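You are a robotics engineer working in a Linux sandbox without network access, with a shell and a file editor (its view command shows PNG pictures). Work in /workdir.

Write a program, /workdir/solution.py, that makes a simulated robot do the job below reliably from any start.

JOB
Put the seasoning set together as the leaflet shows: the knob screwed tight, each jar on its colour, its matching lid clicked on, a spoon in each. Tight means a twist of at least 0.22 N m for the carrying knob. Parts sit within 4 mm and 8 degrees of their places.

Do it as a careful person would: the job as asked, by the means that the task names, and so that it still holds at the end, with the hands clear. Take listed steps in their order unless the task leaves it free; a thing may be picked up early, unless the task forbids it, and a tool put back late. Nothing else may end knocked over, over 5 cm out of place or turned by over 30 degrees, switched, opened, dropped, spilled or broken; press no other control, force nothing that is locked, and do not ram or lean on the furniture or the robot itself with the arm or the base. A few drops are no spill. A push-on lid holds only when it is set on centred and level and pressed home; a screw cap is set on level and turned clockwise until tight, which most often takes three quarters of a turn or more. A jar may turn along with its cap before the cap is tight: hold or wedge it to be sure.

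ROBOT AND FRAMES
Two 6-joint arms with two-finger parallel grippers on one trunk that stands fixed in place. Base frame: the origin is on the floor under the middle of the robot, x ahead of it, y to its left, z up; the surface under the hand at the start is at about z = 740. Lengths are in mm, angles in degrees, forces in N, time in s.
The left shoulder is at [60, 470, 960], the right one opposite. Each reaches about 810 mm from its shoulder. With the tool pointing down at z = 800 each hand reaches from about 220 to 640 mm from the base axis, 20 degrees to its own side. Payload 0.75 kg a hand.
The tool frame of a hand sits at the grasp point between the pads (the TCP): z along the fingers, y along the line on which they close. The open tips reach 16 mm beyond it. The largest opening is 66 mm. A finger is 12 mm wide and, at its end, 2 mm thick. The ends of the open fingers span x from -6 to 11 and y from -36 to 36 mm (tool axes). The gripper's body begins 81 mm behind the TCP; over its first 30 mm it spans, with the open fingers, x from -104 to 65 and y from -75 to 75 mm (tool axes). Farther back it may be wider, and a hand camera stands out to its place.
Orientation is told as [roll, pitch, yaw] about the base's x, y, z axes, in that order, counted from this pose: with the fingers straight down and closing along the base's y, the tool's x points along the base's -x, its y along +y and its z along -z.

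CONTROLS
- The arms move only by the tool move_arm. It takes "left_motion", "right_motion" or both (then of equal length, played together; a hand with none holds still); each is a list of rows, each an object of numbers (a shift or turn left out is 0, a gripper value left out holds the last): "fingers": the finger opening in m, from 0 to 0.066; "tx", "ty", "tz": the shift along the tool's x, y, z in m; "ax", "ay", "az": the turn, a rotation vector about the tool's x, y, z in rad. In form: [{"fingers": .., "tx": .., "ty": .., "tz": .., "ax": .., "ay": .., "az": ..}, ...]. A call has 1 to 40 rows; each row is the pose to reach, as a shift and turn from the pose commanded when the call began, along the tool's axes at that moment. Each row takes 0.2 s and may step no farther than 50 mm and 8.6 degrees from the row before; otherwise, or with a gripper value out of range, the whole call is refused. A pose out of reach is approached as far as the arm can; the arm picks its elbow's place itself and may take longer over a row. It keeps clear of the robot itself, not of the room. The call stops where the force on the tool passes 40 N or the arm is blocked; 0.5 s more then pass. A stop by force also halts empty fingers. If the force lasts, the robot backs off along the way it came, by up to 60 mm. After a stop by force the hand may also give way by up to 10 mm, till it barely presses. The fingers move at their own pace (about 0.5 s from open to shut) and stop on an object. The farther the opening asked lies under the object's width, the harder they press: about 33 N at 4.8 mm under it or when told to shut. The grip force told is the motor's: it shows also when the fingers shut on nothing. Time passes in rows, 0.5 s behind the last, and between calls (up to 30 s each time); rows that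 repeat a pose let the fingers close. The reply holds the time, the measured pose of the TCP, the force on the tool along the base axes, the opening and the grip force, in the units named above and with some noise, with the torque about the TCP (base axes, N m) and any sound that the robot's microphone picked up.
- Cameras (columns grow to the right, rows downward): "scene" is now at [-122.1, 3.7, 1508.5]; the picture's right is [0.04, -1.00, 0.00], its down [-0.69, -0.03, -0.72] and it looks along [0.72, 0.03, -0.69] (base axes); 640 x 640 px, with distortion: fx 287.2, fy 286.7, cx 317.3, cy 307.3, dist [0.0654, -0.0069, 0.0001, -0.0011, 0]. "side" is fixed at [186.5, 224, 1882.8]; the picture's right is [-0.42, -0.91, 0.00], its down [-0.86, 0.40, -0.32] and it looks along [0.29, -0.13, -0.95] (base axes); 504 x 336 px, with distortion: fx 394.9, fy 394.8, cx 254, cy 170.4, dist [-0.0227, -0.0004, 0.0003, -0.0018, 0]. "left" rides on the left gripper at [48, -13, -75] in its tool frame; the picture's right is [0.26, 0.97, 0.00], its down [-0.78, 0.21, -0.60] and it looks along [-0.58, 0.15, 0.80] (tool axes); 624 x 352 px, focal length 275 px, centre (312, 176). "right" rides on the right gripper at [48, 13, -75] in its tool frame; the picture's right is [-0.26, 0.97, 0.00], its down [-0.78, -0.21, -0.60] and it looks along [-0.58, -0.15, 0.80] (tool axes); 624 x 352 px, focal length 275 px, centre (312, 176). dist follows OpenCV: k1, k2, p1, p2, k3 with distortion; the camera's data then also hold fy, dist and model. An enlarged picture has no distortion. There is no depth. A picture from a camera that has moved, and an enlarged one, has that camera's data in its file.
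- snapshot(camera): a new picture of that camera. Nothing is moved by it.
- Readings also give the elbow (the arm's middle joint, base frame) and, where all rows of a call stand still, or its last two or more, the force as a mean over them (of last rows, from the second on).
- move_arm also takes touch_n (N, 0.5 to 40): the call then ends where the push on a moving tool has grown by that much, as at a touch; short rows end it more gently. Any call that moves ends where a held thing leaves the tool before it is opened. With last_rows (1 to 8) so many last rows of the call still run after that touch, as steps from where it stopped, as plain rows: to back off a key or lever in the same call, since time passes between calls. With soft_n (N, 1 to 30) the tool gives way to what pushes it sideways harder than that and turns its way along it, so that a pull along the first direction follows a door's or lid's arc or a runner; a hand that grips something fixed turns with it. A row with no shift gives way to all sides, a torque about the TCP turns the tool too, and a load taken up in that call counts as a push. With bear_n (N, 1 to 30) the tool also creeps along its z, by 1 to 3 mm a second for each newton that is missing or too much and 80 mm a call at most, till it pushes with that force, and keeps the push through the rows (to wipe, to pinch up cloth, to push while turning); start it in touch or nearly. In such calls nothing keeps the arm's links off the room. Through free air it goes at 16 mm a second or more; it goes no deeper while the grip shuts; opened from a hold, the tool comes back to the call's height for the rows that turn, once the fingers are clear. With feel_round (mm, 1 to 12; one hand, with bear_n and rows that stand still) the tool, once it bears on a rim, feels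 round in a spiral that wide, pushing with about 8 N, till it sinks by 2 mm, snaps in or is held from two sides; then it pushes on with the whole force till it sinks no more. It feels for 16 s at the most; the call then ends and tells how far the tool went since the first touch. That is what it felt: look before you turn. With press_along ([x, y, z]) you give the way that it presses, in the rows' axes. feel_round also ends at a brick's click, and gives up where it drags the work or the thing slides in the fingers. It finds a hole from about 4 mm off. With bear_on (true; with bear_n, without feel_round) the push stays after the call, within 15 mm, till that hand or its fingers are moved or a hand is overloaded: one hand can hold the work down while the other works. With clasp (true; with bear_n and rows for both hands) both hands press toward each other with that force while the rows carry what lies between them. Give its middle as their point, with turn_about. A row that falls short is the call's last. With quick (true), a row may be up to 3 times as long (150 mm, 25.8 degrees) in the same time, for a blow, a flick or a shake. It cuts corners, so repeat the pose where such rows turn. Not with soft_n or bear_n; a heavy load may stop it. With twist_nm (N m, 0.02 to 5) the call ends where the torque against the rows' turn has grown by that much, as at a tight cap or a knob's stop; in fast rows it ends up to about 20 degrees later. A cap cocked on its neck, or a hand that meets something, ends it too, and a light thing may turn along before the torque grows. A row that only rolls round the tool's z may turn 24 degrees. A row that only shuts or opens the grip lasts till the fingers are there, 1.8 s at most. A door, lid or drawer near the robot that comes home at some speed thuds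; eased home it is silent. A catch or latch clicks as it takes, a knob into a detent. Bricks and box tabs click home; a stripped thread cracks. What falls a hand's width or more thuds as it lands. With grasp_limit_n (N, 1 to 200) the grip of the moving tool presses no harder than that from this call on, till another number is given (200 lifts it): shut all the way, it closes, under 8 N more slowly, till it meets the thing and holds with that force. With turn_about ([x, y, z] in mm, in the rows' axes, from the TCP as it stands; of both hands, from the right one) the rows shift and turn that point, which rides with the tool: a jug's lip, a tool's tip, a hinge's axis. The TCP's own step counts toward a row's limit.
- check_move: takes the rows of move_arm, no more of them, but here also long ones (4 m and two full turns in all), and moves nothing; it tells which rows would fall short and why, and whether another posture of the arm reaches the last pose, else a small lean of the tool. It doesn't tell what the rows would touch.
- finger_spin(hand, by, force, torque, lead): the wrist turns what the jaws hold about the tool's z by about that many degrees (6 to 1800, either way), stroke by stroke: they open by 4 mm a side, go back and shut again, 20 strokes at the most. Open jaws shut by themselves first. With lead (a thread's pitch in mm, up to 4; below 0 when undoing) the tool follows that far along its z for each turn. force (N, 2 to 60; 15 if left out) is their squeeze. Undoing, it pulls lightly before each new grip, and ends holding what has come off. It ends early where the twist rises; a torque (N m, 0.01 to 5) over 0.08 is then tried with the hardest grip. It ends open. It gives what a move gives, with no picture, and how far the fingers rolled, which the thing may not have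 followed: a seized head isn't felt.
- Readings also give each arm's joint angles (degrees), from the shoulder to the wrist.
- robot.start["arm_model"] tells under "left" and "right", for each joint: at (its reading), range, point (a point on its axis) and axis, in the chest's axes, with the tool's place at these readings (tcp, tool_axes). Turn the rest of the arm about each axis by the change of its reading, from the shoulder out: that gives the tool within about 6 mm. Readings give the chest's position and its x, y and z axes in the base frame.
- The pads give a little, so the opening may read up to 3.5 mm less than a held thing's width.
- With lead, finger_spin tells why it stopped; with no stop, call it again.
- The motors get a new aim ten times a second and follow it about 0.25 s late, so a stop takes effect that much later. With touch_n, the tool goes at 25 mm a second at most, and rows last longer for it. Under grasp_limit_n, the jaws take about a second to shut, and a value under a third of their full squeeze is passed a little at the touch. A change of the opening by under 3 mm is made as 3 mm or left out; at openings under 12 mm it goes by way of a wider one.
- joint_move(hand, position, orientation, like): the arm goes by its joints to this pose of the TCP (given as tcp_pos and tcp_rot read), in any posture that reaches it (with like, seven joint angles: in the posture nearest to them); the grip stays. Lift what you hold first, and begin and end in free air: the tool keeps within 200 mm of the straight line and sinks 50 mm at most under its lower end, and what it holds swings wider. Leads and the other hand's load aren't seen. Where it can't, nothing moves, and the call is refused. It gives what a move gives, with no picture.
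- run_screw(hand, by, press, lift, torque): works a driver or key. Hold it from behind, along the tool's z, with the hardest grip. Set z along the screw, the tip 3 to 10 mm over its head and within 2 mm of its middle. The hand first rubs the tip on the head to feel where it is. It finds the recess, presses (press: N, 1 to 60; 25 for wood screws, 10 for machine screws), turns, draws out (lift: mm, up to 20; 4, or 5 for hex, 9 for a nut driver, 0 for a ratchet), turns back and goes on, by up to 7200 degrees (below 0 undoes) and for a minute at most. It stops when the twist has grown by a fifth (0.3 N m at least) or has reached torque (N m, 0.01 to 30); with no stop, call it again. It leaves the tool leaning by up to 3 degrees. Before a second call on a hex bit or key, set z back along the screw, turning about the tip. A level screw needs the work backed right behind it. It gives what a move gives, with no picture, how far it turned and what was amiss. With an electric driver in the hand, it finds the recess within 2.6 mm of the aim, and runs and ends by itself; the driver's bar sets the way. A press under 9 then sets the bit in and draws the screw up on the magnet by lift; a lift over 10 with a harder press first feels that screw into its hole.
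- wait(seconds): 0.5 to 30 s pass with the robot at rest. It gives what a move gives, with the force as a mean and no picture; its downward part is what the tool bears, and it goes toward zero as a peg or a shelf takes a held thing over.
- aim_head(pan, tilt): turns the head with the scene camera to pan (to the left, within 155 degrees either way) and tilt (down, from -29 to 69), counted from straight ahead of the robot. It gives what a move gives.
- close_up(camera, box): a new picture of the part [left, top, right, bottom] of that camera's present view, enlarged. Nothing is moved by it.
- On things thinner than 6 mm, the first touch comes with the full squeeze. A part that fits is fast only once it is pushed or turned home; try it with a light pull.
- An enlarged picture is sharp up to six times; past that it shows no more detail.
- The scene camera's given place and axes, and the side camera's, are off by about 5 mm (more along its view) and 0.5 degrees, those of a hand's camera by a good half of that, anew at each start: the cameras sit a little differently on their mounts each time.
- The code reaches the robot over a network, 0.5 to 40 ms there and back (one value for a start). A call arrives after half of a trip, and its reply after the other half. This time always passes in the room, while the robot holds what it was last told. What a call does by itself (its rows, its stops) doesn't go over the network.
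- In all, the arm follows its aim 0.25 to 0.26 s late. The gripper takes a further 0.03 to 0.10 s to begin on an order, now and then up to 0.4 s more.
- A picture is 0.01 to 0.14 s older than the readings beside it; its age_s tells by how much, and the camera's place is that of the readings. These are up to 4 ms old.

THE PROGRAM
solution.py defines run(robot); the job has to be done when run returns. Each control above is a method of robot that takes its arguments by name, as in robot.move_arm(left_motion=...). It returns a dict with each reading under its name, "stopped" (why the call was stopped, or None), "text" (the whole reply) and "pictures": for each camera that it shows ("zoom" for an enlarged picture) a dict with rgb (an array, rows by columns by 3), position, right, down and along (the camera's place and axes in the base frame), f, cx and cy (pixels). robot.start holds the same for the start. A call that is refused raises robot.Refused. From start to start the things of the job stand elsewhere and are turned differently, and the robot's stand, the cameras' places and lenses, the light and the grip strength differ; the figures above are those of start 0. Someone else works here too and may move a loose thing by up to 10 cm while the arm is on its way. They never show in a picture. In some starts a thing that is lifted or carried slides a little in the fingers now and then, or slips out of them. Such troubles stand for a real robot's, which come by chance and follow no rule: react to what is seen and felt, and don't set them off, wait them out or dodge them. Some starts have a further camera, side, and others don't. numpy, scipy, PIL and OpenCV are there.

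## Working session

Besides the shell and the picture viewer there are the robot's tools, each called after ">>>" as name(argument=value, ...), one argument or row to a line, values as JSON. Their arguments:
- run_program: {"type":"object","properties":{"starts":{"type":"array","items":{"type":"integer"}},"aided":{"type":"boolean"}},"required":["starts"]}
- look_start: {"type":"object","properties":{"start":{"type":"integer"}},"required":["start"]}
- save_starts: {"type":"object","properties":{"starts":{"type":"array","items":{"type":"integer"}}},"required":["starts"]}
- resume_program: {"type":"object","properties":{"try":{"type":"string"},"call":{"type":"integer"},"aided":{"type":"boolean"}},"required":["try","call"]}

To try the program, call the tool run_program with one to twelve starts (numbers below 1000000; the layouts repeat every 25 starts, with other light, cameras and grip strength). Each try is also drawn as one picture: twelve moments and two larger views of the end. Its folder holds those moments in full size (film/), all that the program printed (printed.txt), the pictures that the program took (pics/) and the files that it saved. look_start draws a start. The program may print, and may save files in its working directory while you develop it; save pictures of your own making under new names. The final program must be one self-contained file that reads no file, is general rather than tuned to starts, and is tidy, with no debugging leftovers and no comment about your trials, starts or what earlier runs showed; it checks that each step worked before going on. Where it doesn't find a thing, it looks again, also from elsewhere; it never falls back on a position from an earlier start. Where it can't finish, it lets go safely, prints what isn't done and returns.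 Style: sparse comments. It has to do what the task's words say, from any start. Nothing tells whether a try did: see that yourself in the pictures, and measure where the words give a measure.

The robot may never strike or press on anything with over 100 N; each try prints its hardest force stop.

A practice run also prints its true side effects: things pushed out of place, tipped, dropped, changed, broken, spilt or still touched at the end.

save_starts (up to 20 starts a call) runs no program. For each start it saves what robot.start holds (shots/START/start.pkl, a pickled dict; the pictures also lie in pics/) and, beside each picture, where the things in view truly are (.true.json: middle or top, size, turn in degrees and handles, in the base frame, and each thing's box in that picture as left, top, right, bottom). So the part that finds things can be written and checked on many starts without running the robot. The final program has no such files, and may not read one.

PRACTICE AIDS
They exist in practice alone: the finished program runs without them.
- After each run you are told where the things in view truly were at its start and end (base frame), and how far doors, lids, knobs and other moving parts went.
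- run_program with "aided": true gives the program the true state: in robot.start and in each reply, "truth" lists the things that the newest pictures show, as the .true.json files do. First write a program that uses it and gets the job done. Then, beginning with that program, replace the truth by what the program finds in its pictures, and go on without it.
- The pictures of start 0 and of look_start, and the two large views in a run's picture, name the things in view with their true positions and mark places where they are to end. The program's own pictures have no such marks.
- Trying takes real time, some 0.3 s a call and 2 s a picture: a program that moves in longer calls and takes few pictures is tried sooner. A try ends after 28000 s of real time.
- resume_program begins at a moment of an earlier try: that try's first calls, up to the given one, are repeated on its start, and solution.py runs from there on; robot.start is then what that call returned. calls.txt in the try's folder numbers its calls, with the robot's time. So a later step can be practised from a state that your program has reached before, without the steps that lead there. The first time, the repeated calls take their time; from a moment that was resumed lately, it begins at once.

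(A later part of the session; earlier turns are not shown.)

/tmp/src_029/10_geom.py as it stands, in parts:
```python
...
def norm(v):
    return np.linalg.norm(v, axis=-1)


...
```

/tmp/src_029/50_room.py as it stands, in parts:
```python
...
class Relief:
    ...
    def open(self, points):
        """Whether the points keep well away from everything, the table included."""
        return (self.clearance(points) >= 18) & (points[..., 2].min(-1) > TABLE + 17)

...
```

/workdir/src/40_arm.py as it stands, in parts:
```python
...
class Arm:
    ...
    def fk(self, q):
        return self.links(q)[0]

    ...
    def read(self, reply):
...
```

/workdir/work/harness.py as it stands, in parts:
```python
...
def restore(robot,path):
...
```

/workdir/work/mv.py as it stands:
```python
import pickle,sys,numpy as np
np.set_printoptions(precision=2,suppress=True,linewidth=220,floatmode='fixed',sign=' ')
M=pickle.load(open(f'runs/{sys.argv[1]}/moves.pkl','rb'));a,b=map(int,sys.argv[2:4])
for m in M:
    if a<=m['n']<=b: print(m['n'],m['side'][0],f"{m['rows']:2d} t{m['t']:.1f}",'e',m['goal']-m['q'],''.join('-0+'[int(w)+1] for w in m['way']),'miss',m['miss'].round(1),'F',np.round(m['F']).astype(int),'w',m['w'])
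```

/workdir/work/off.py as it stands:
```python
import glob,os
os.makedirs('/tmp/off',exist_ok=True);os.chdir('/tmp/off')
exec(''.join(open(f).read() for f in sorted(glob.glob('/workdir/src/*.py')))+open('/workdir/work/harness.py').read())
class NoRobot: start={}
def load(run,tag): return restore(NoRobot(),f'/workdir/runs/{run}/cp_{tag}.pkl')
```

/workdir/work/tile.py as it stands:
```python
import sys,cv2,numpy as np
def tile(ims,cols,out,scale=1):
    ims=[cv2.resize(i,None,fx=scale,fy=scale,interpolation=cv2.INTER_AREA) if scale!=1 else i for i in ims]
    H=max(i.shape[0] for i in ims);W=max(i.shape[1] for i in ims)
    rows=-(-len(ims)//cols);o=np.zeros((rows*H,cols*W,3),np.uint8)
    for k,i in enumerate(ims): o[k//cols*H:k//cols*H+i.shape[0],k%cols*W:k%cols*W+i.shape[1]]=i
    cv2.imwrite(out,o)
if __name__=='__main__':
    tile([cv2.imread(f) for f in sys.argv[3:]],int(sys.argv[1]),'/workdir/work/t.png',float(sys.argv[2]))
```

>>> run_program(
  starts=[1,4,0,5,7,9],
  aided=true,
)

```text
start 1: the program ran to its end; ended at 785 s after 586 calls; force stops 0; side effects: cruet jar yellow is still touched; picture: runs/030_start1/film.png
truly, at the start (base frame, mm): seasoning stand base middle [535.0, -47.0, 815.0], turned 21.0 degrees; short spacer middle [394.0, 107.0, 751.0], turned 85.0 degrees; jar guard middle [535.0, 181.0, 754.0], turned 86.0 degrees; long spacer middle [652.0, 329.0, 775.0], turned 82.0 degrees; red spoon jar middle [587.0, -205.0, 775.0], turned -98.0 degrees; stopper spoon middle [366.0, 27.0, 755.0], turned -153.0 degrees; yellow spoon jar middle [334.0, -173.0, 775.0], turned -168.0 degrees; stopper spoon middle [368.0, 199.0, 756.0], turned -20.0 degrees; green spoon jar middle [443.0, -207.0, 775.0],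 turned 65.0 degrees; stopper spoon middle [518.0, 381.0, 756.0], turned 23.0 degrees; blue spoon jar middle [351.0, -62.0, 775.0], turned 97.0 degrees; stopper spoon middle [413.0, 239.0, 755.0], turned -168.0 degrees; carrying knob middle [300.0, 5.0, 756.0], turned 178.0 degrees; red jar lid middle [382.0, -332.0, 747.0], turned 36.0 degrees; yellow jar lid middle [289.0, -450.0, 747.0], turned 9.0 degrees; green jar lid middle [427.0, -417.0, 747.0], turned 97.0 degrees
truly, at the end (base frame, mm): seasoning stand base middle [343.0, -165.0, 815.0], turned 145.0 degrees; jar guard middle [343.0, -165.0, 794.0], turned -154.0 degrees; long spacer middle [344.0, -165.0, 843.0], turned 132.0 degrees; red spoon jar middle [587.0, -205.0, 775.0], turned -98.0 degrees; stopper spoon middle [366.0, 27.0, 755.0], turned -153.0 degrees; yellow spoon jar middle [209.0, -229.0, 769.0], turned 175.0 degrees; stopper spoon middle [368.0, 199.0, 756.0], turned -20.0 degrees; green spoon jar middle [478.0, -301.0, 775.0], turned 49.0 degrees; stopper spoon middle [518.0, 381.0, 756.0], turned 23.0 degrees; blue spoon jar middle [525.0, -451.0, 775.0], turned 51.0 degrees; stopper spoon middle [413.0, 239.0, 755.0], turned -168.0 degrees; carrying knob middle [300.0, -300.0, 756.0], turned -168.0 degrees; red jar lid middle [382.0, -332.0, 747.0], turned 36.0 degrees; yellow jar lid middle [289.0, -450.0, 747.0], turned 9.0 degrees; green jar lid middle [427.0, -417.0, 747.0], turned 97.0 degrees; blue jar lid middle [602.0, -391.0, 747.0], turned 142.0 degrees
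skew 9.217502287910094 [(360, -124, 794, 97.0, 0)] [(360, -124, 815, -2.0, 0)]
skew 0.3852024081664851 [(367, -117, 794, 65.0, 0)] [(366, -117, 815, -2.0, 0)]
mishap the knob or the stand does not look as it should
  [238] (1.2, 0) [0.3 1.1 0.6] [-0.3  0.1  1.4] [-1.  -0.2  3.5] [0.8 0.3 1.7] seen [-0.1  0.5 -4.8] 0.3 (901, 0)
mishap the knob or the stand does not look as it should
  [299] (0, 1.2) [-0.4  0.9 -0.2] [ 0.1 -0.5  1.1] [-0.3 -1.1  3.3] [ 0.9 -0.2  1.9] seen [-0.  -0.5 -4.7] 0.3 (901, 0)
mishap the knob or the stand does not look as it should
  [370] mishap the knob or the stand does not look as it should
  [411] (2.4, 0) [ 0.3 -0.2 -0.9] [0.2 1.7 0.4] [1.6 1.7 5.1] [2.4 4.3 5.2] seen [ 4.3  3.6 -2.1] 2.2 (906, 2)
(0, 0) [ 0.5 -0.5 -1.2] [-0.5  0.9  0.4] [-0.5  0.1  2.9] [ 0.4 -1.6  1.8] seen [-0.2  0.2 -6.5] 0.7 (901, 0)
mishap the knob or the stand does not look as it should
  [497] (0, 2.4) [-0.6 -0.7  0.1] [ 1.  -0.5  1.8] [ 2.4 -1.5  5.2] [ 1.3 -1.1  3.6] seen [-0.2 -0.5 -3.9] 6.6 (902, 7)
mishap the knob or the stand does not look as it should
  [569] real 908

start 4: the program ran to its end; ended at 2136 s after 1247 calls; force stops 0; side effects: none; picture: runs/030_start4/film.png
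truly, at the start (base frame, mm): seasoning stand base middle [480.0, -90.0, 815.0], turned -90.0 degrees; short spacer middle [460.0, 190.0, 751.0], turned 69.0 degrees; jar guard middle [595.0, 115.0, 754.0], turned 165.0 degrees; long spacer middle [337.0, -138.0, 775.0], turned -130.0 degrees; red spoon jar middle [654.0, -273.0, 775.0], turned -83.0 degrees; stopper spoon middle [371.0, 110.0, 755.0], turned 37.0 degrees; yellow spoon jar middle [607.0, -446.0, 775.0], turned -14.0 degrees; stopper spoon middle [432.0, 38.0, 755.0], turned -151.0 degrees; green spoon jar middle [382.0, -500.0, 775.0], turned 92.0 degrees; stopper spoon middle [421.0, 121.0, 756.0], turned -168.0 degrees; blue spoon jar middle [543.0, -268.0, 775.0], turned -23.0 degrees; stopper spoon middle [395.0, 359.0, 755.0], turned -154.0 degrees; carrying knob middle [311.0, 0.0, 756.0], turned -66.0 degrees; red jar lid middle [363.0, -263.0, 747.0], turned 134.0 degrees; yellow jar lid middle [368.0, -375.0, 747.0], turned -135.0 degrees; green jar lid middle [634.0, -145.0, 747.0], turned -116.0 degrees
truly, at the end (base frame, mm): seasoning stand base middle [391.0, -112.0, 823.0], turned -106.0 degrees; short spacer middle [377.0, -130.0, 776.0], turned 142.0 degrees; jar guard middle [595.0, 115.0, 754.0], turned 165.0 degrees; long spacer middle [299.0, -135.0, 748.0], turned -108.0 degrees; red spoon jar middle [654.0, -273.0, 775.0], turned -83.0 degrees; stopper spoon middle [371.0, 110.0, 755.0], turned 37.0 degrees; yellow spoon jar middle [607.0, -446.0, 775.0], turned -14.0 degrees; stopper spoon middle [432.0, 38.0, 755.0], turned -151.0 degrees; green spoon jar middle [382.0, -500.0, 775.0], turned 92.0 degrees; stopper spoon middle [421.0, 121.0, 756.0], turned -168.0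 degrees; blue spoon jar middle [543.0, -268.0, 775.0], turned -23.0 degrees; stopper spoon middle [395.0, 359.0, 755.0], turned -154.0 degrees; carrying knob middle [448.0, -308.0, 756.0], turned -126.0 degrees; red jar lid middle [363.0, -263.0, 747.0], turned 134.0 degrees; yellow jar lid middle [368.0, -375.0, 747.0], turned -135.0 degrees; green jar lid middle [634.0, -145.0, 747.0], turned -116.0 degrees
FAR 111 left [147. 120. 155.] [-70.  19.  67.  44.  83. -60.] 
FAR 112 left [82. 61. 91.] [-58.  36.  18.  43. 109. -28.] 
Trouble with short spacer: the left arm did not get through: it fell short.
  [112] Trouble with short spacer: the short spacer does not go in.
  [195] Trouble with short spacer: the short spacer is not in its place.
  [269] Trouble with short spacer: the short spacer is not where it seemed to be.
  [296] Trouble with short spacer: the short spacer is nowhere to be seen.
  [349] Trouble with short spacer: the short spacer is nowhere to be seen.
  [404] Trouble with short spacer: the short spacer is nowhere to be seen.
Trouble with short spacer: the short spacer is nowhere to be seen.
  [505] Trouble with short spacer: the short spacer is not where it seemed to be.
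  [562] Trouble with short spacer: the short spacer is not where it seemed to be.
  [607] Trouble with short spacer: the short spacer is nowhere to be seen.
  [662] Trouble with short spacer: the short spacer is nowhere to be seen.
  [717] Trouble with short spacer: the short spacer is nowhere to be seen.
  [772] Trouble with short spacer: the short spacer is not where it seemed to be.
Trouble with short spacer: the short spacer is nowhere to be seen.
  [851] Trouble with short spacer: the short spacer is nowhere to be seen.
  [905] Trouble with short spacer: the short spacer is nowhere to be seen.
  [959] Trouble with short spacer: the short spacer is nowhere to be seen.
  [1013] Trouble with short spacer: the short spacer is nowhere to be seen.
  [1067] Trouble with short spacer: the short spacer is not where it seemed to be.
  [1122] Trouble with short spacer: the short spacer is nowhere to be seen.
skew -13.96474585462596 [(595, 115, 754, 165.0, 0)] [(382, -88, 823, -111.0, 6)]
square_guard:1777 <knob_trials:2042 <experiment:2120 <run:2004 Mishap('the guard does not stay over the seats')

start 0: the program ran to its end; ended at 753 s after 492 calls; force stops 1, the hardest at 40 N; side effects: none; picture: runs/030_start0/film.png
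truly, at the start (base frame, mm): seasoning stand base middle [511.0, -15.0, 815.0], turned -89.0 degrees; short spacer middle [308.0, -146.0, 751.0], turned -127.0 degrees; jar guard middle [517.0, 187.0, 754.0], turned -4.0 degrees; long spacer middle [343.0, -76.0, 775.0], turned 94.0 degrees; red spoon jar middle [432.0, -365.0, 775.0], turned 132.0 degrees; stopper spoon middle [563.0, 540.0, 755.0], turned -12.0 degrees; yellow spoon jar middle [343.0, 2.0, 775.0], turned 177.0 degrees; stopper spoon middle [420.0, 459.0, 756.0], turned 104.0 degrees; green spoon jar middle [683.0, -83.0, 775.0], turned -24.0 degrees; stopper spoon middle [633.0, 348.0, 756.0], turned -24.0 degrees; blue spoon jar middle [622.0, -203.0, 775.0], turned -167.0 degrees; stopper spoon middle [675.0, 294.0, 755.0], turned -111.0 degrees; carrying knob middle [375.0, 78.0, 756.0], turned -19.0 degrees; red jar lid middle [525.0, -178.0, 747.0], turned 104.0 degrees; yellow jar lid middle [331.0, -388.0, 747.0], turned -106.0 degrees; green jar lid middle [637.0, -342.0, 747.0], turned 119.0 degrees
truly, at the end (base frame, mm): seasoning stand base middle [511.0, -15.0, 815.0], turned -89.0 degrees; short spacer middle [350.0, 403.0, 751.0], turned -82.0 degrees; jar guard middle [517.0, 187.0, 754.0], turned -4.0 degrees; long spacer middle [369.0, 86.0, 775.0], turned -67.0 degrees; red spoon jar middle [562.0, -409.0, 775.0], turned 102.0 degrees; stopper spoon middle [563.0, 540.0, 755.0], turned -12.0 degrees; yellow spoon jar middle [359.0, -3.0, 775.0], turned -57.0 degrees; stopper spoon middle [420.0, 459.0, 756.0], turned 104.0 degrees; green spoon jar middle [475.0, -337.0, 765.0], turned 34.0 degrees; stopper spoon middle [633.0, 348.0, 756.0], turned -24.0 degrees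; blue spoon jar middle [622.0, -203.0, 775.0], turned -167.0 degrees; stopper spoon middle [675.0, 294.0, 755.0], turned -111.0 degrees; carrying knob middle [311.0, 108.0, 755.0], turned -46.0 degrees; red jar lid middle [525.0, -178.0, 747.0], turned 104.0 degrees; yellow jar lid middle [331.0, -388.0, 747.0], turned -106.0 degrees; green jar lid middle [637.0, -342.0, 747.0], turned 119.0 degrees
DROP green jar 90 h 60 at [ 538. -312.] true [(637, -342, 747, 119.0, 0)] est [ 476. -337.  764.] [-0.6  0.8  0. ] -> [(637, -342, 747, 119.0, 0)]
skip red lid
DROP knob 90 h 100 at [370.  84.] true [(311, 108, 755, -46.0, 64)] est [309. 108. 756.] [-0. -0.  1.] -> [(311, 108, 755, -46.0, 64)]
[141] SOUND thud
DROP yellow jar 180 h 220 at [356.  28.] true [(331, -388, 747, -106.0, 0)] est [325. -49. 766.] [0.7 0.7 0. ] -> [(331, -388, 747, -106.0, 0)]
mishap0 214 the knob is not where it was
  [214] DROP long spacer 90 h 60 at [ 556. -272.] true [(545, -305, 748, -108.0, 90)] est [ 546. -304.  747.] [ 1.  -0.3  0. ] FAR 276 left [ -6.  37. 214.] [-61.  45.  25.  -3.  95.  13.] 
mishap 277 the left arm did not get through: it fell short
  [277] est [369.  88. 775.] [-0.  0.  1.] -> [(369, 86, 775, -67.0, 180)]
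DROP blue lid 90 h 60 at [ 372. -276.] true [] est [ 475. -492.  745.] [ 0.  0. -1.] [349] STOP stopped in row 9 (left hand): the arm was blocked (hand on the other arm); the commanded p
mishap 349 the left arm did not get through: stopped in row 9 (left hand): the arm was blocked (hand on the other arm); the commanded pose is now the measured one
  [349] FAR 350 right [ 36. -25.   4.] [ 58. -22. 113.  -6.  33. -54.] 
FAR 351 right [ 32. -28.   4.] [ 52. -23. 114.  -5.  34. -57.] 
mishap 351 the right arm did not get through: it fell short
  [351] est [521. 446. 747.] [-0.  0.  1.] -> []
DROP short spacer 90 h 60 at [ 392. -220.] true [(405, -129, 748, 82.0, 90)] mishap 400 the short spacer is not where it seemed to be
  [400] est [ 406. -128.  748.] [ 1.  -0.1 -0. ] [470] STOP stopped in row 33 (left hand): the force on the tool passed its limit at 40 N (the reading
mishap 470 the left arm did not get through: stopped in row 33 (left hand): the force on the tool passed its limit at 40 N (the readings are from after the stop) (hand on the other arm); the commanded pose is now the measured one
  [470] FAR 471 right [ 24. -23. -50.] [ 28.  33.  57.  49. 104.  66.] 
FAR 472 right [ 18. -18. -21.] [ 26.  34.  57.  46. 104.  63.] 
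mishap 472 the right arm did not get through: it fell short
  [472] real 778

start 5: the program ran to its end; ended at 1085 s after 630 calls; force stops 0; side effects: none; picture: runs/030_start5/film.png
truly, at the start (base frame, mm): seasoning stand base middle [563.0, -3.0, 815.0], turned 79.0 degrees; short spacer middle [338.0, 98.0, 751.0], turned 155.0 degrees; jar guard middle [507.0, 207.0, 754.0], turned -85.0 degrees; long spacer middle [314.0, 43.0, 775.0], turned -92.0 degrees; red spoon jar middle [532.0, -230.0, 775.0], turned 6.0 degrees; stopper spoon middle [420.0, 446.0, 755.0], turned 20.0 degrees; yellow spoon jar middle [517.0, -367.0, 775.0], turned 143.0 degrees; stopper spoon middle [659.0, 155.0, 756.0], turned -90.0 degrees; green spoon jar middle [687.0, -253.0, 775.0], turned -3.0 degrees; stopper spoon middle [460.0, 504.0, 755.0], turned 137.0 degrees; blue spoon jar middle [693.0, -174.0, 775.0], turned 129.0 degrees; stopper spoon middle [684.0, 343.0, 755.0], turned -63.0 degrees; carrying knob middle [312.0, -45.0, 756.0], turned -23.0 degrees; red jar lid middle [408.0, 35.0, 747.0], turned -123.0 degrees; yellow jar lid middle [348.0, -365.0, 747.0], turned -114.0 degrees; green jar lid middle [411.0, -119.0, 747.0], turned -176.0 degrees
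truly, at the end (base frame, mm): seasoning stand base middle [563.0, -3.0, 815.0], turned 79.0 degrees; short spacer middle [419.0, -308.0, 748.0], turned 161.0 degrees; jar guard middle [507.0, 207.0, 754.0], turned -85.0 degrees; long spacer middle [528.0, -196.0, 748.0], turned -84.0 degrees; red spoon jar middle [433.0, -418.0, 775.0], turned -9.0 degrees; stopper spoon middle [420.0, 446.0, 755.0], turned 20.0 degrees; yellow spoon jar middle [524.0, -372.0, 775.0], turned 141.0 degrees; stopper spoon middle [659.0, 155.0, 756.0], turned -90.0 degrees; green spoon jar middle [454.0, -319.0, 775.0], turned -100.0 degrees; stopper spoon middle [460.0, 504.0, 755.0], turned 137.0 degrees; blue spoon jar middle [693.0, -174.0, 775.0], turned 129.0 degrees; stopper spoon middle [684.0, 343.0, 755.0], turned -63.0 degrees; carrying knob middle [352.0, -56.0, 756.0], turned 128.0 degrees; red jar lid middle [408.0, 35.0, 747.0], turned -123.0 degrees; yellow jar lid middle [348.0, -365.0, 747.0], turned -114.0 degrees; green jar lid middle [411.0, -119.0, 747.0], turned -176.0 degrees
. 141. -54.  45. 160.] 
Trouble with finding the parts: the left arm did not get through: it fell short.
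  [61] FAR 88 left [ 1.  2. 47.] [ 25. -14. 145. -65.  39. 175.] 
FAR 89 left [-2.  1. 42.] [ 25. -20. 141. -54.  45. 160.] 
Trouble with finding the parts: the left arm did not get through: it fell short.
  [89] FAR 116 left [ 1.  0. 46.] [ 25. -14. 146. -66.  39. 175.] 
FAR 117 left [-2.  0. 39.] [ 25. -20. 142. -56.  44. 161.] 
Trouble with finding the parts: the left arm did not get through: it fell short.
  [117] FAR 144 left [ 3.  0. 46.] [ 24. -13. 145. -66.  39. 176.] 
FAR 145 left [-1. -0. 43.] [ 24. -20. 141. -55.  44. 160.] 
Trouble with finding the parts: the left arm did not get through: it fell short.
  [145] FAR 172 left [ 1.  2. 46.] [ 25. -14. 146. -66.  39. 176.] 
FAR 173 left [ 0.  1. 42.] [ 25. -20. 141. -55.  44. 160.] 
Trouble with finding the parts: the left arm did not get through: it fell short.
  [173] FAR 200 left [ 2.  0. 47.] [ 24. -14. 145. -66.  39. 175.] 
FAR 201 left [-1. -2. 42.] [ 24. -20. 141. -55.  44. 160.] 
Trouble with finding the parts: the left arm did not get through: it fell short.
DROP knob 90 h 100 at [ 436. -320.] true [(444, -312, 757, -113.0, 90)] est [ 443. -302.  756.] [ 0.1 -0.9  0.4] mishap 233 the knob is not where it was
  [233] est [ 437. -300.  756.] [ 0. -0. -1.] mishap 250 the knob is not where it was
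  [250] est [ 445. -305.  756.] [-0.9  0.4 -0. ] -> [(432, -402, 756, -173.0, 0)]
[293] SOUND thud
DROP green jar 180 h 220 at [ 428. -320.] true [(411, -119, 747, -176.0, 0)] est [ 458. -340.  764.] [-0.9  0.5 -0. ] -> [(411, -119, 747, -176.0, 0)]
[341] SOUND thud
DROP knob 180 h 220 at [ 500. -148.] true [(521, -174, 755, -153.0, 64)] est [ 516. -166.  755.] [ 0.  0. -1.] mishap 360 the knob is not where it was
  [360] est [ 522. -161.  756.] [-0.  0. -1.] mishap 375 the knob is not where it was
  [375] est [ 521. -166.  755.] [-0.6  0.7  0.4] -> [(352, -56, 756, 128.0, 0)]
DROP long spacer 90 h 60 at [ 506. -144.] true [(528, -196, 748, -84.0, 90)] est [ 529. -186.  747.] [1.  0.1 0. ] -> [(528, -196, 748, -84.0, 90)]
skip red lid
DROP short spacer 90 h 60 at [ 348. -282.] true [(419, -308, 748, 161.0, 90)] mishap 525 the short spacer is nowhere to be seen
  [525] mishap 573 the short spacer is nowhere to be seen
  [573] mishap 624 the short spacer is nowhere to be seen
  [624] mishap0 627 the blue jar is not where it was
  [627] mishap0 630 the yellow lid is not where it was
  [630] real 1035

start 7: the program ran to its end; ended at 711 s after 445 calls; force stops 0; side effects: none; picture: runs/030_start7/film.png
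truly, at the start (base frame, mm): seasoning stand base middle [541.0, -167.0, 815.0], turned 179.0 degrees; short spacer middle [417.0, 76.0, 751.0], turned -129.0 degrees; jar guard middle [537.0, 108.0, 754.0], turned -90.0 degrees; long spacer middle [293.0, 235.0, 775.0], turned 143.0 degrees; red spoon jar middle [437.0, -425.0, 775.0], turned 81.0 degrees; stopper spoon middle [294.0, 154.0, 755.0], turned -158.0 degrees; yellow spoon jar middle [339.0, -345.0, 775.0], turned 81.0 degrees; stopper spoon middle [352.0, 260.0, 755.0], turned 150.0 degrees; green spoon jar middle [548.0, -344.0, 775.0], turned -166.0 degrees; stopper spoon middle [392.0, 369.0, 756.0], turned -20.0 degrees; blue spoon jar middle [679.0, -149.0, 775.0], turned 116.0 degrees; stopper spoon middle [680.0, 160.0, 755.0], turned 26.0 degrees; carrying knob middle [392.0, -96.0, 756.0], turned 154.0 degrees; red jar lid middle [399.0, -223.0, 747.0], turned -47.0 degrees; yellow jar lid middle [425.0, -318.0, 747.0], turned -41.0 degrees; green jar lid middle [657.0, -329.0, 747.0], turned -171.0 degrees
truly, at the end (base frame, mm): seasoning stand base middle [541.0, -167.0, 815.0], turned 179.0 degrees; short spacer middle [381.0, -489.0, 751.0], turned -39.0 degrees; jar guard middle [537.0, 108.0, 754.0], turned -90.0 degrees; long spacer middle [341.0, -29.0, 748.0], turned 138.0 degrees; red spoon jar middle [450.0, -440.0, 775.0], turned 20.0 degrees; stopper spoon middle [294.0, 154.0, 755.0], turned -158.0 degrees; yellow spoon jar middle [365.0, -324.0, 779.0], turned 152.0 degrees; stopper spoon middle [352.0, 260.0, 755.0], turned 150.0 degrees; green spoon jar middle [548.0, -344.0, 775.0], turned -166.0 degrees; stopper spoon middle [392.0, 369.0, 756.0], turned -20.0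 degrees; blue spoon jar middle [679.0, -149.0, 775.0], turned 116.0 degrees; stopper spoon middle [680.0, 160.0, 755.0], turned 26.0 degrees; carrying knob middle [347.0, -165.0, 757.0], turned -143.0 degrees; red jar lid middle [348.0, -346.0, 747.0], turned -51.0 degrees; yellow jar lid middle [425.0, -318.0, 747.0], turned -41.0 degrees; green jar lid middle [368.0, -188.0, 763.0], turned 105.0 degrees
DROP knob 90 h 100 at [ 380. -122.] true [(298, -159, 757, -154.0, 90)] est [ 307. -158.  756.] [ 0.2 -0.9  0.4] -> [(347, -165, 757, -143.0, 90)]
[106] SOUND thud
DROP yellow jar 180 h 220 at [392. -40.] true [(425, -318, 747, -41.0, 0)] mishap 160 the yellow jar is nowhere to be seen
  [160] mishap 201 the yellow jar is not where it seemed to be
  [201] mishap 258 the yellow jar is nowhere to be seen
  [258] mishap0 275 the knob is not where it was
  [275] mishap0 302 the left arm did not arrive
  [302] FAR 323 right [ 2.  7. 27.] [ 69.  62.  44. -46.  93. -27.] 
mishap0 324 the right arm did not get through: it fell short
  [324] mishap0 351 the right arm did not arrive
  [351] DROP red jar 90 h 60 at [ 478. -398.] true [(348, -346, 747, -51.0, 0)] est [ 565. -411.  766.] [ 0.1 -1.   0. ] -> [(348, -346, 747, -51.0, 0)]
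[425] SOUND thud
DROP green lid 180 h 220 at [ 402. -232.] true [] est [ 376. -183.  747.] [-0. -0.  1.] -> []
real 683

start 9: the program ran to its end; ended at 1136 s after 665 calls; force stops 0; side effects: none; picture: runs/030_start9/film.png
truly, at the start (base frame, mm): seasoning stand base middle [629.0, -101.0, 815.0], turned 100.0 degrees; short spacer middle [714.0, 218.0, 751.0], turned 146.0 degrees; jar guard middle [490.0, 129.0, 754.0], turned -179.0 degrees; long spacer middle [492.0, -26.0, 775.0], turned 62.0 degrees; red spoon jar middle [589.0, -426.0, 775.0], turned -19.0 degrees; stopper spoon middle [352.0, 357.0, 755.0], turned -155.0 degrees; yellow spoon jar middle [403.0, -72.0, 775.0], turned 20.0 degrees; green spoon jar middle [568.0, -312.0, 775.0], turned 104.0 degrees; stopper spoon middle [297.0, 151.0, 755.0], turned 21.0 degrees; blue spoon jar middle [418.0, -187.0, 775.0], turned -91.0 degrees; stopper spoon middle [730.0, 367.0, 755.0], turned 141.0 degrees; carrying knob middle [352.0, 269.0, 756.0], turned -29.0 degrees; red jar lid middle [398.0, -455.0, 747.0], turned -102.0 degrees; yellow jar lid middle [498.0, -474.0, 747.0], turned 53.0 degrees; green jar lid middle [335.0, -194.0, 747.0], turned -85.0 degrees; blue jar lid middle [432.0, -338.0, 747.0], turned 19.0 degrees
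truly, at the end (base frame, mm): seasoning stand base middle [629.0, -100.0, 815.0], turned 100.0 degrees; short spacer middle [418.0, 262.0, 748.0], turned 3.0 degrees; jar guard middle [490.0, 129.0, 754.0], turned -179.0 degrees; long spacer middle [337.0, -118.0, 775.0], turned 82.0 degrees; red spoon jar middle [589.0, -426.0, 775.0], turned -19.0 degrees; stopper spoon middle [352.0, 357.0, 755.0], turned -155.0 degrees; yellow spoon jar middle [403.0, -72.0, 775.0], turned 20.0 degrees; green spoon jar middle [488.0, -236.0, 775.0], turned -28.0 degrees; stopper spoon middle [316.0, 91.0, 755.0], turned 107.0 degrees; blue spoon jar middle [588.0, -243.0, 766.0], turned 100.0 degrees; stopper spoon middle [730.0, 367.0, 755.0], turned 141.0 degrees; carrying knob middle [-186.0, 29.0, 63.0], turned 79.0 degrees; red jar lid middle [359.0, 257.0, 747.0], turned -131.0 degrees; yellow jar lid middle [454.0, -548.0, 747.0], turned 61.0 degrees; green jar lid middle [335.0, -194.0, 747.0], turned -85.0 degrees; blue jar lid middle [432.0, -338.0, 747.0], turned 19.0 degrees
[63] STOP stopped in row 8 (left hand): the held thing left the tool; the commanded pose is now the 
mishap0 63 the left arm did not get through: stopped in row 8 (left hand): the held thing left the tool; the commanded pose is now the measured one
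  [63] [86] SOUND thud
DROP green jar 180 h 220 at [ 522. -266.] true [(335, -194, 747, -85.0, 0)] mishap 138 the green jar is nowhere to be seen
  [138] mishap 161 the green jar is not where it seemed to be
  [161] est [ 510. -223.  765.] [-0.6 -0.8  0. ] -> [(335, -194, 747, -85.0, 0)]
[244] SOUND thud, thud
[245] SOUND thud
DROP knob 180 h 220 at [354. 262.] true [(-186, 29, 63, 79.0, 90)] mishap 272 the left hand cannot get a view of the knob
  [272] mishap 304 the left hand cannot get a view of the knob
  [304] mishap 330 the knob is not where it seemed to be
  [330] DROP long spacer 90 h 60 at [354. 264.] true [(350, 272, 748, 179.0, 90)] est [348. 273. 748.] [-0. -1.  0.] -> [(337, -118, 775, 82.0, 0)]
mishap0 405 the yellow lid is not where it was
  [405] DROP short spacer 90 h 60 at [354. 262.] true [(418, 262, 748, 3.0, 90)] mishap 475 the short spacer is nowhere to be seen
  [475] mishap 503 the short spacer is not where it seemed to be
  [503] mishap 560 the short spacer is nowhere to be seen
  [560] [579] STOP stopped in row 24 (right hand): the held thing left the tool; the commanded pose is now th
mishap0 579 the right arm did not get through: stopped in row 24 (right hand): the held thing left the tool; the commanded pose is now the measured one
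  [579] [601] SOUND thud
DROP red lid 180 h 220 at [ 532. -342.] true [] est [ 508. -327.  747.] [ 0.  0. -1.] FAR 644 left [39. 31. -7.] [-51.  24.  53. -13.  79.  14.] 
mishap 645 the left arm did not get through: it fell short
  [645] est [357. 262. 747.] [-0. -0.  1.] -> []
real 1342
```

```bash
cd /workdir; cat > work/far.py <<'E'
exec(open('/workdir/work/off.py').read())
for run in sys.argv[1:]:
    M=pickle.load(open(f'/workdir/runs/{run}/moves.pkl','rb'))
    f=sorted(glob.glob(f'/workdir/runs/{run}/cp_*.pkl'))[0];job=restore(NoRobot(),f);prev={};seen=set()
    for m in M:
        a=job.left if m['side']=='left' else job.right
        if norm(m['miss'])>11 and (k:=tuple((m['goal']/5).round())) not in seen and (np.abs(m['goal']-m['q']).max()>0):
            seen.add(k);T=a.fk(m['goal'])
            print(run,m['n'],m['side'][0],m['held'],'from',prev.get(m['side'],np.zeros(6)).round(),'goal',m['goal'].round(),'q',m['q'].round(),'pos',T[:3,3].round(),'z',T[:3,2].round(1),'miss',m['miss'].round(),'F',np.round(m['F']))
        prev[m['side']]=m['q']
E
python3 work/far.py 030_start0 030_start1 030_start4 030_start5 030_start7 030_start9 | sed 's/\. / /g; s/  */ /g' | cut -c1-220; python3 -c "
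import pickle
d=pickle.load(open('/workdir/shots/0/start.pkl','rb'))
for j in d['arm_model']['left']['joints']: print(j['range'],j['at'])" 2>&1 | head
```

```text
030_start0 21 l None from [-24 42 70 -50 57 160.] goal [ -10 -12 154 -110 15 56.] q [ -13 -2 139 -100 22 73.] pos [362 369 888.] z [ 0.6 -0.4 -0.7] miss [ 60 -55 27.] F [ 8 0 -4.]
030_start0 32 l None from [ 3 47 50 -25 100 -168.] goal [ 21 -19 114 0 86 21.] q [ 19 -13 107 -3 87 2.] pos [ 300 560 1040.] z [ 0 0 -1.] miss [33 -7 3.] F [7 2 3.]
030_start0 44 r None from [ 62 49 45 -27 73 137.] goal [-46 -0 144 50 63 150.] q [-36 -1 133 41 68 154.] pos [ 297 -517 877.] z [ 0.4 0.6 -0.7] miss [26 6 28.] F [ 6 -4 -2.]
030_start0 48 r None from [-46 -6 142 47 68 156.] goal [ 60 24 104 -62 24 152.] q [ 33 15 113 -30 36 148.] pos [388 -40 888.] z [ 0.6 0.4 -0.7] miss [ 69 -238 -14.] F [-6 -4 2.]
030_start0 139 l jar from [-43 53 62 -47 79 114.] goal [ -36 58 84 -116 109 -47.] q [ -38 53 78 -100 104 -13.] pos [359 38 935.] z [-0.4 -0.8 0.5] miss [-34 -18 18.] F [ 1 -1 2.]
030_start0 203 l jar from [-48 57 59 -41 69 -77.] goal [-41 54 64 -54 76 115.] q [-42 47 61 -50 81 78.] pos [358 3 823.] z [-0.6 -0.6 -0.6] miss [-4 -4 73.] F [ 6 -5 -5.]
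030_start0 236 r None from [ 35 33 109 -85 29 -52.] goal [-21 -19 114 0 86 -21.] q [-15 -15 113 -8 80 -24.] pos [ 300 -560 1040.] z [-0 0 -1.] miss [ 26 -12 -17.] F [ 6 -2 1.]
030_start0 276 l long spacer from [-51 -0 102 -32 28 -12.] goal [-62 58 40 -3 71 13.] q [-61 45 25 -3 95 13.] pos [340 -83 829.] z [ 0 -0.2 -1 ] miss [ -3 34 215.] F [-4 15 28.]
030_start0 348 l lid from [-31 45 83 -98 109 99.] goal [ -59 58 52 -12 54 -143.] q [-51 36 40 -33 101 -92.] pos [356 -81 780.] z [ 0 -0.3 -0.9] miss [-51 83 295.] F [-6 14 11.]
030_start0 350 r None from [ 63 6 102 -8 17 -52.] goal [ 65 -21 113 -7 34 -52.] q [ 58 -22 113 -6 33 -54.] pos [ 246 -105 1139.] z [ 0.4 0.7 -0.6] miss [ 36 -26 4.] F [4 5 3.]
030_start0 372 r None from [-21 -19 114 0 85 -20.] goal [ 36 53 60 26 105 -146.] q [ 26 40 69 21 102 -124.] pos [ 363 -145 836.] z [-0.7 0 -0.7] miss [ 44 -74 57.] F [-10 -4 -1.]
030_start0 454 r short spacer from [ 53 35 98 -27 40 -102.] goal [37 30 73 54 89 60.] q [42 31 81 27 73 6.] pos [ 340 -60 1010.] z [-0.6 0.6 -0.6] miss [ 12 -29 -121.] F [ 1 2 -7.]
030_start0 471 r None from [ 30 31 63 53 100 63.] goal [ 30 31 53 55 106 71.] q [ 28 33 57 49 104 66.] pos [ 380 -101 1100.] z [-0.6 0.6 -0.6] miss [ 23 -24 -49.] F [ -9 -6 -19.]
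030_start1 40 r None from [ 14 -53 154 -4 64 15.] goal [-20 52 51 29 111 152.] q [-14 34 70 24 102 129.] pos [ 522 -537 883.] z [-0.4 0.6 -0.7] miss [-30 39 57.] F [-11 2 -1.]
030_start1 46 r None from [ 56 18 112 -66 20 153.] goal [-44 -11 155 69 47 162.] q [-11 -2 140 24 38 158.] pos [ 311 -524 883.] z [ 0.6 0.4 -0.7] miss [ 23 52 -40.] F [ 7 -1 -4.]
030_start1 49 r None from [-44 -11 155 69 47 161.] goal [ 68 52 50 -46 77 163.] q [ 40 36 76 -18 69 163.] pos [411 18 896.] z [ 0.7 -0.2 -0.7] miss [ 68 -205 -33.] F [-9 -8 -0.]
030_start4 23 l None from [ -13 35 63 -13 90 -167.] goal [-59 25 104 57 12 -66.] q [-48 28 94 40 31 -90.] pos [373 15 875.] z [ 0.5 -0.5 -0.7] miss [105 86 8.] F [ 8 -8 -3.]
030_start4 32 l None from [-31 44 67 -49 54 155.] goal [ 21 -19 114 0 86 21.] q [ 17 -16 111 -3 84 28.] pos [ 300 560 1040.] z [ 0 0 -1.] miss [ 29 -15 -1.] F [7 2 2.]
030_start4 40 r None from [ 62 48 45 -30 87 164.] goal [-46 -9 154 60 55 155.] q [-40 -13 146 50 61 164.] pos [ 288 -501 879.] z [ 0.5 0.5 -0.7] miss [14 5 33.] F [ 5 -3 -1.]
030_start4 43 r None from [-46 -9 154 59 55 155.] goal [ -51 -25 142 16 66 -103.] q [-49 -24 144 33 67 31.] pos [ 219 -586 929.] z [ 0.2 0.2 -1 ] miss [37 47 7.] F [ 1 0 -5.]
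030_start4 77 r stand from [ 52 22 99 -10 39 24.] goal [ 52 25 100 -10 36 25.] q [ 52 24 100 -11 35 25.] pos [382 -99 846.] z [ 0.3 0.2 -0.9] miss [ 3 4 11.] F [-6 -4 12.]
030_start4 111 l None from [ 21 -20 114 0 86 20.] goal [ -90 33 80 60 66 -101.] q [-70 19 67 44 83 -60.] pos [216 -63 948.] z [ 0.8 -0.2 -0.6] miss [140 121 154.] F [-4 10 -3.]
030_start4 185 r short spacer from [49 18 96 1 46 -1.] goal [49 19 97 1 44 -1.] q [49 18 96 1 44 -1.] pos [383 -98 903.] z [ 0.2 0.3 -0.9] miss [ 2 3 11.] F [-2 -3 17.]
030_start4 1186 r None from [55 70 29 1 80 69.] goal [56 77 15 1 87 42.] q [55 70 30 1 79 56.] pos [399 31 755.] z [-0 0 -1.] miss [ 6 -10 1.] F [ 9 12 6.]
030_start5 23 l None from [-48 -2 143 73 41 168.] goal [-34 26 104 -67 20 85.] q [-38 17 117 -20 27 113.] pos [475 115 869.] z [ 0.4 -0.6 -0.7] miss [-97 64 -31.] F [-5 4 3.]
030_start5 31 l None from [ -66 48 50 44 68 -148.] goal [ 25 -5 150 -82 36 -164.] q [ 19 -13 139 -54 43 148.] pos [367 487 877.] z [ 0.6 -0.4 -0.7] miss [ 19 -23 63.] F [ 7 2 -0.]
030_start5 231 r None from [ 6 41 70 17 93 -87.] goal [ 14 19 114 20 41 77.] q [ 14 18 110 19 47 69.] pos [ 438 -327 830.] z [ 0.1 0.3 -1 ] miss [ 5 -0 15.] F [10 2 -3.]
030_start5 291 r jar from [ 22 48 73 -37 17 46.] goal [ 50 45 122 -105 114 -14.] q [ 45 33 115 -93 99 -14.] pos [ 420 -316 931.] z [ 0.8 -0.5 0.5] miss [ 36 -36 26.] F [ 4 5 -8.]
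030_start5 295 r None from [ 50 45 122 -106 115 -14.] goal [-21 -19 114 0 86 -21.] q [-14 -13 115 -11 89 -20.] pos [ 300 -560 1040.] z [-0 0 -1.] miss [ -6 -4 -27.] F [ 1 0 -4.]
030_start5 320 r jar from [ 37 25 125 -70 37 -52.] goal [ 43 35 103 -53 70 135.] q [ 42 27 109 -54 64 80.] pos [ 443 -317 824.] z [ 0.4 -0.7 -0.6] miss [ 1 -6 27.] F [-4 -4 1.]
030_start5 339 r knob from [ -11 38 104 45 70 -145.] goal [ 54 66 64 -117 114 -61.] q [ 45 54 71 -94 110 -71.] pos [ 497 -146 952.] z [ 0.6 -0.5 0.6] miss [ 33 -119 12.] F [-7 -7 4.]
030_start5 411 l None from [-51 45 55 -11 90 130.] goal [ 21 -19 114 0 86 21.] q [ 8 -8 103 -2 86 40.] pos [ 300 560 1040.] z [-0 -0 -1.] miss [ 70 -56 -3.] F [8 0 3.]
030_start7 38 r None from [ 66 1 137 -61 53 -165.] goal [ -21 -12 160 79 41 -133.] q [ 12 -7 151 26 46 -145.] pos [ 305 -425 870.] z [ 0.5 0.5 -0.7] miss [-85 52 -36.] F [ 7 0 -2.]
030_start7 46 r None from [ 50 5 130 -77 25 102.] goal [-37 8 132 70 44 168.] q [ 4 4 130 -3 36 141.] pos [ 416 -578 876.] z [ 0.6 0.4 -0.7] miss [-27 125 -30.] F [ 8 1 -4.]
030_start7 49 r None from [-37 8 132 70 44 168.] goal [48 38 76 -0 66 3.] q [ 5 23 104 35 55 85.] pos [399 -96 837.] z [-0 -0 -1.] miss [ 71 -241 17.] F [-9 -1 1.]
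030_start7 104 r jar from [ 39 32 104 -25 84 156.] goal [ 31 55 82 109 102 53.] q [ 31 52 83 102 102 58.] pos [396 -53 937.] z [-0.4 0.8 0.4] miss [-21 -2 7.] F [-9 -4 4.]
030_start7 295 l long spacer from [ -58 35 98 22 88 -157.] goal [-62 38 103 122 16 81.] q [-60 30 100 57 53 -21.] pos [366 -9 801.] z [ 0.5 -0.5 -0.6] miss [ 43 141 50.] F [ 5 -10 -5.]
030_start7 300 l None from [-62 37 103 123 16 80.] goal [-62 14 91 28 29 179.] q [-63 15 94 33 27 174.] pos [ 366 -9 1026.] z [ 0.5 -0.5 -0.6] miss [ -2 1 -15.] F [ 0 -1 -6.]
030_start7 301 l None from [-63 15 94 33 27 174.] goal [ 21 -19 114 0 86 21.] q [-14 -6 108 12 59 84.] pos [ 300 560 1040.] z [-0 -0 -1.] miss [ 145 -146 -22.] F [ 8 -1 -1.]
030_start7 323 r lid from [ -18 51 77 47 76 -131.] goal [ 68 64 45 -44 92 -26.] q [ 69 62 44 -46 93 -27.] pos [387 -34 806.] z [ 0.5 -0.5 -0.7] miss [ 2 8 28.] F [ -5 -10 20.]
030_start7 351 r short spacer from [ 63 54 69 -56 28 77.] goal [ 42 31 116 -42 71 -62.] q [ 41 30 116 -43 72 -61.] pos [ 357 -375 803.] z [ 0.1 -0.8 -0.7] miss [ 6 -1 10.] F [-3 -3 21.]
030_start7 423 r lid from [ -0 63 53 52 62 -100.] goal [ 56 45 125 -124 120 -10.] q [ 44 37 107 -90 108 -30.] pos [ 395 -231 950.] z [ 0.8 -0.1 0.6] miss [ 60 -124 22.] F [ 7 6 -6.]
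030_start7 428 r None from [ 56 42 126 -125 119 -12.] goal [-21 -19 114 0 86 -21.] q [ -6 -8 116 -24 92 -19.] pos [ 300 -560 1040.] z [-0 0 -1.] miss [-11 -15 -40.] F [ 1 0 -3.]
030_start9 41 r None from [ 55 -20 158 -67 46 -169.] goal [ -53 0 146 56 58 -140.] q [ -13 -11 150 7 56 -146.] pos [ 296 -551 868.] z [ 0.5 0.5 -0.7] miss [-85 68 -21.] F [-6 2 -1.]
030_start9 48 r None from [ 57 55 45 -46 70 155.] goal [-50 -9 154 66 50 158.] q [-31 2 134 46 54 158.] pos [ 301 -543 880.] z [ 0.6 0.4 -0.7] miss [58 27 -4.] F [ 6 -4 -3.]
030_start9 52 r None from [-50 -13 152 63 52 164.] goal [-21 -19 114 0 86 -21.] q [-34 -17 131 27 71 59.] pos [ 300 -560 1040.] z [ 0 -0 -1.] miss [ 5 31 -77.] F [ 2 -0 -5.]
030_start9 84 r jar from [ 33 52 65 -45 79 116.] goal [ 3 51 99 119 108 32.] q [ 7 43 96 98 104 45.] pos [ 519 -277 938.] z [0.2 0.8 0.5] miss [-50 50 32.] F [3 0 0.]
030_start9 220 r jar from [ 20 30 113 80 19 76.] goal [ 10 52 69 48 86 -125.] q [ 13 38 83 49 68 -47.] pos [ 502 -243 823.] z [-0.4 0.7 -0.6] miss [ 6 19 40.] F [-10 -2 2.]
030_start9 247 l None from [-65 24 122 100 119 27.] goal [ 21 -19 114 0 86 21.] q [ 19 -19 111 2 89 21.] pos [ 300 560 1040.] z [ 0 0 -1.] miss [-2 -1 13.] F [-0 0 -4.]
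030_start9 599 r lid from [ 14 45 90 -17 90 163.] goal [ -5 57 83 109 119 51.] q [ -3 56 84 94 116 64.] pos [ 532 -348 951.] z [-0 0.8 0.6] miss [-33 34 -24.] F [-8 0 6.]
030_start9 629 r lid from [18 38 89 -0 53 55.] goal [ 63 19 91 -9 16 -65.] q [ 57 21 90 -9 23 -47.] pos [ 340 60 1010.] z [ 0.4 0.7 -0.6] miss [ 51 -43 -33.] F [ 7 11 -1.]
030_start9 644 l lid from [-30 36 93 -93 97 -57.] goal [-57 41 87 -19 26 33.] q [-51 24 53 -13 79 14.] pos [340 -23 782.] z [ 0.1 -0.5 -0.9] miss [ 33 39 314.] F [-5 25 -5.]
Traceback (most recent call last):
  File "<string>", line 4, in <module>
    for j in d['arm_model']['left']['joints']: print(j['range'],j['at'])
             ~~~~~~~~~~~~~~~~~~~~~~^^^^^^^^^^
KeyError: 'joints'
```

```bash
cd /workdir; sed -n '/== finding/,/== rec1/p' runs/030_start4/log.txt | cut -c1-130 | head -42; sed -n '/== long_spacer/,/== rec/p' runs/030_start1/log.txt | cut -c1-130 | head -24; grep -E "STOP|SOUND|found" runs/030_start1/log.txt | cut -c1-100 | tail -12
```

```text
== finding_the_parts call 49 t=119.9 real=156 incalls=69
[49] station [ 380. -100.] ['knob']
[49] relocate knob right knob 0.7
[51] sight knob 0.89 [-0.9  0.7 -0.1]
[53] sight knob 0.89 [ 0.1  0.3 -0.1]
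[56] gripped knob 32.4 [-0.2  0.4 -0. ]
[58] hold knob 0.82 [ 0.  -0.2  1.6 -0.9  0.2 -0. ]
[60] hold knob 0.87 [-0.  -0.2 -0.1 -0.4  0.1 -0. ]
[64] fetch stand ('right', 0.6, array([ 0.21,  0.27, -0.94]))
[67] sight stand 0.88 [ 0.6 -0.2  0.5]
[69] sight stand 0.86 [ 0.1 -0.1 -0.2]
[72] gripped stand 7.6 [ 0.1  0.5 -0.3]
   true stand [478. -90. -90.] est [480.6 -86.1]
[74] hold stand 0.94 [-0.5 -0.3 -0.1 -0.1  0.2 -0.3]
   true stand [ 377. -103. -110.] est [381.  -98.1]
[76] hold stand 0.92 [ 0.1 -0.  -0.1 -0.  -0.  -0. ]
== moving_the_stand call 80 t=165.5 real=190 incalls=97
   true stand [ 375.  -97. -112.] est [385.  -93.4]
[80] fetch short spacer None
[80] relocate short spacer left short spacer 6.3
[84] sight short spacer 0.72 [-0.4  0.4 -0.5]
[86] sight short spacer 0.75 [-0.   0.3 -0.7]
[89] gripped short spacer 16.2 [0.1 0.9 0.2]
[91] hold short spacer 0.85 [-0.1  0.6  0.2  1.2  1.   0. ]
[93] hold short spacer 0.78 [ 0.1  0.  -0.7  0.5  0.4  0. ]
[97] fetch short spacer ('right', 3.6, array([-0.09,  0.33, -0.94]))
[101] sight short spacer 0.67 [ 0.6  3.  -0.1]
[103] sight short spacer 0.69 [-0.   0.2 -0. ]
[106] gripped short spacer 17.0 [0.8 0.4 1.6]
[108] hold short spacer 0.79 [ 0.3 -1.2  0.2 -2.1 -0.5 -0. ]
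[110] hold short spacer 0.77 [ 0.2 -0.4 -0.1 -1.5 -0.4  0. ]
** recover
== rec1 call 112 t=219.0 real=237 incalls=141
== long_spacer call 197 t=318.8 real=321 incalls=237
[202] inspect guard 0.81 0.88 0.0 0.88 [-0.   0.1  0.  -0.1  0.  -0.1]
[206] inspect guard 0.8 0.86 0.0 0.0 0.86 [ 0.7  0.1  0.3  0.  -0.2  1.2]
[208] inspect guard 0.76 0.9 0.0 0.9 [ 0.1 -0.1  0.   0.   0.   0. ]
   true stand [ 366. -117.   -2.] est [ 368.8 -111.6]
[211] inspect guard 0.49 0.38 0.38 [-0.4 -0.8 -0.7 12.7 -2.9  0.7]
[213] fetch knob ('right', 1.6, array([ 0.,  0., -1.]))
[216] sight knob 0.94 [-0.1  0.5 -0.2]
[218] sight knob 0.91 [0.3 0.2 0.1]
[221] gripped knob 32.3 [0.6 0.1 2.1]
[223] hold knob 0.86 [ 0.  -0.2  1.1 -0.5  0.1  0. ]
[225] hold knob 0.81 [-0.  -0.4  0.2 -0.6 -0.   0. ]
[228] measure knob 0.48 0.24 0.66 0.0 0.83 [-2.4 -0.7 -0.4  0.3 -0.   0.3]
[228] measure knob 0.56 0.27 0.71 0.0 0.57 [-2.4 -0.7 -0.4  0.3 -0.   0.3]
[232] measure knob 0.43 0.23 0.59 0.0 0.82 [-0.2 -0.6 -0.3  0.5 -0.  -0.1]
[232] measure knob 0.55 0.27 0.72 0.0 0.65 [-0.2 -0.6 -0.3  0.5 -0.  -0.1]
   true stand [ 366. -118.    2.] est [ 370.4 -114.9]
[238] measure knob 0.33 0.2 0.49 0.0 0.83 [-0.9 -0.8  3.6  0.3 -0.6  1.8]
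[238] measure knob 0.27 0.27 0.63 0.59 [-0.9 -0.8  3.6  0.3 -0.6  1.8]
** recover
== rec1 call 238 t=365.8 real=372 incalls=284
[14] found blue lid 0.9 [ 601. -406.  747.]
[14] found red jar 0.72 [ 587. -217.  775.]
[14] found green jar 0.78 [ 441. -219.  775.]
[14] found blue jar 0.7 [347. -72. 775.]
[14] found knob 0.79 [295.  -4. 756.]
[14] found long spacer 0.85 [649. 322. 775.]
[14] found spoon 0.71 [365. 192. 755.]
[14] found spoon 0.7 [362.  17. 755.]
[14] found spoon 0.73 [410. 231. 755.]
[14] found spoon 0.64 [515. 374. 755.]
[14] found short spacer 0.61 [390.  98. 751.]
[256] found yellow jar 0.68 [ 250. -205.  775.]
```

```bash
cd /workdir; python3 work/tile.py 2 1 runs/030_start1/n0206*.jpg runs/030_start1/n0208*.jpg runs/030_start1/n0211*.jpg runs/030_start4/n0076*.jpg; python3 work/mv.py 030_start1 200 211; grep -E "found (long|knob|short)" runs/030_start4/log.txt | head; grep -n -E "yellow jar" runs/030_start1/log.txt | cut -c1-100 | head -20
```

```text
200 l 23 t324.1 e [ 0.26  0.17  0.10 -0.12  0.13  0.09] +-+-++ miss [ 0.80 -0.50  1.30] F [ 6  1  1] w 65.8
201 r 12 t327.1 e [-0.14 -0.02  0.09  0.22 -0.07 -0.31] -++--+ miss [ 0.10  0.40  0.20] F [ 0  1  4] w 0.0
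203 r  6 t329.0 e [-0.05  0.01 -0.02  0.23  0.08 -0.29] -+++-- miss [ 0.30 -0.00  0.00] F [ 1  3  4] w 0.0
204 r  2 t329.9 e [ 0.08 -0.31  0.23  0.24 -0.30 -0.24] ++-+++ miss [ 0.60 -0.90 -1.10] F [-5 -6  2] w 0.0
205 r  9 t332.2 e [-0.00 -0.06  0.10 -0.14 -0.07 -0.23] +-++-+ miss [-0.00  0.50 -0.00] F [ 4  4 -4] w 0.0
207 r  3 t333.5 e [ 0.02 -0.08  0.17 -0.19 -0.15  0.18] +-++-+ miss [ 0.10  0.60  0.10] F [ 5  5 -6] w 0.0
209 r  2 t334.6 e [ 0.05 -0.14  0.28 -0.16 -0.32  0.07] --++-- miss [ 0.30  0.40  0.10] F [ 6  6 -4] w 0.0
210 r  5 t336.1 e [ 0.15 -0.02  0.02 -0.15 -0.07  0.14] ---+++ miss [ 0.30 -0.50 -0.10] F [ 1  0 -6] w 65.8
[14] found knob 0.87 [321.   4. 756.]
[14] found long spacer 0.57 [213. 206. 749.]
[14] found short spacer 0.63 [471. 196. 751.]
[291] found short spacer 0.62 [612.  84. 757.]
[558] found short spacer 0.73 [ 275. -110.  749.]
[602] found short spacer 0.85 [ 405. -251.  749.]
[800] found short spacer 0.52 [ 272. -512.  749.]
[1118] found short spacer 0.81 [ 275. -110.  749.]
137:[256] found yellow jar 0.68 [ 250. -205.  775.]
```

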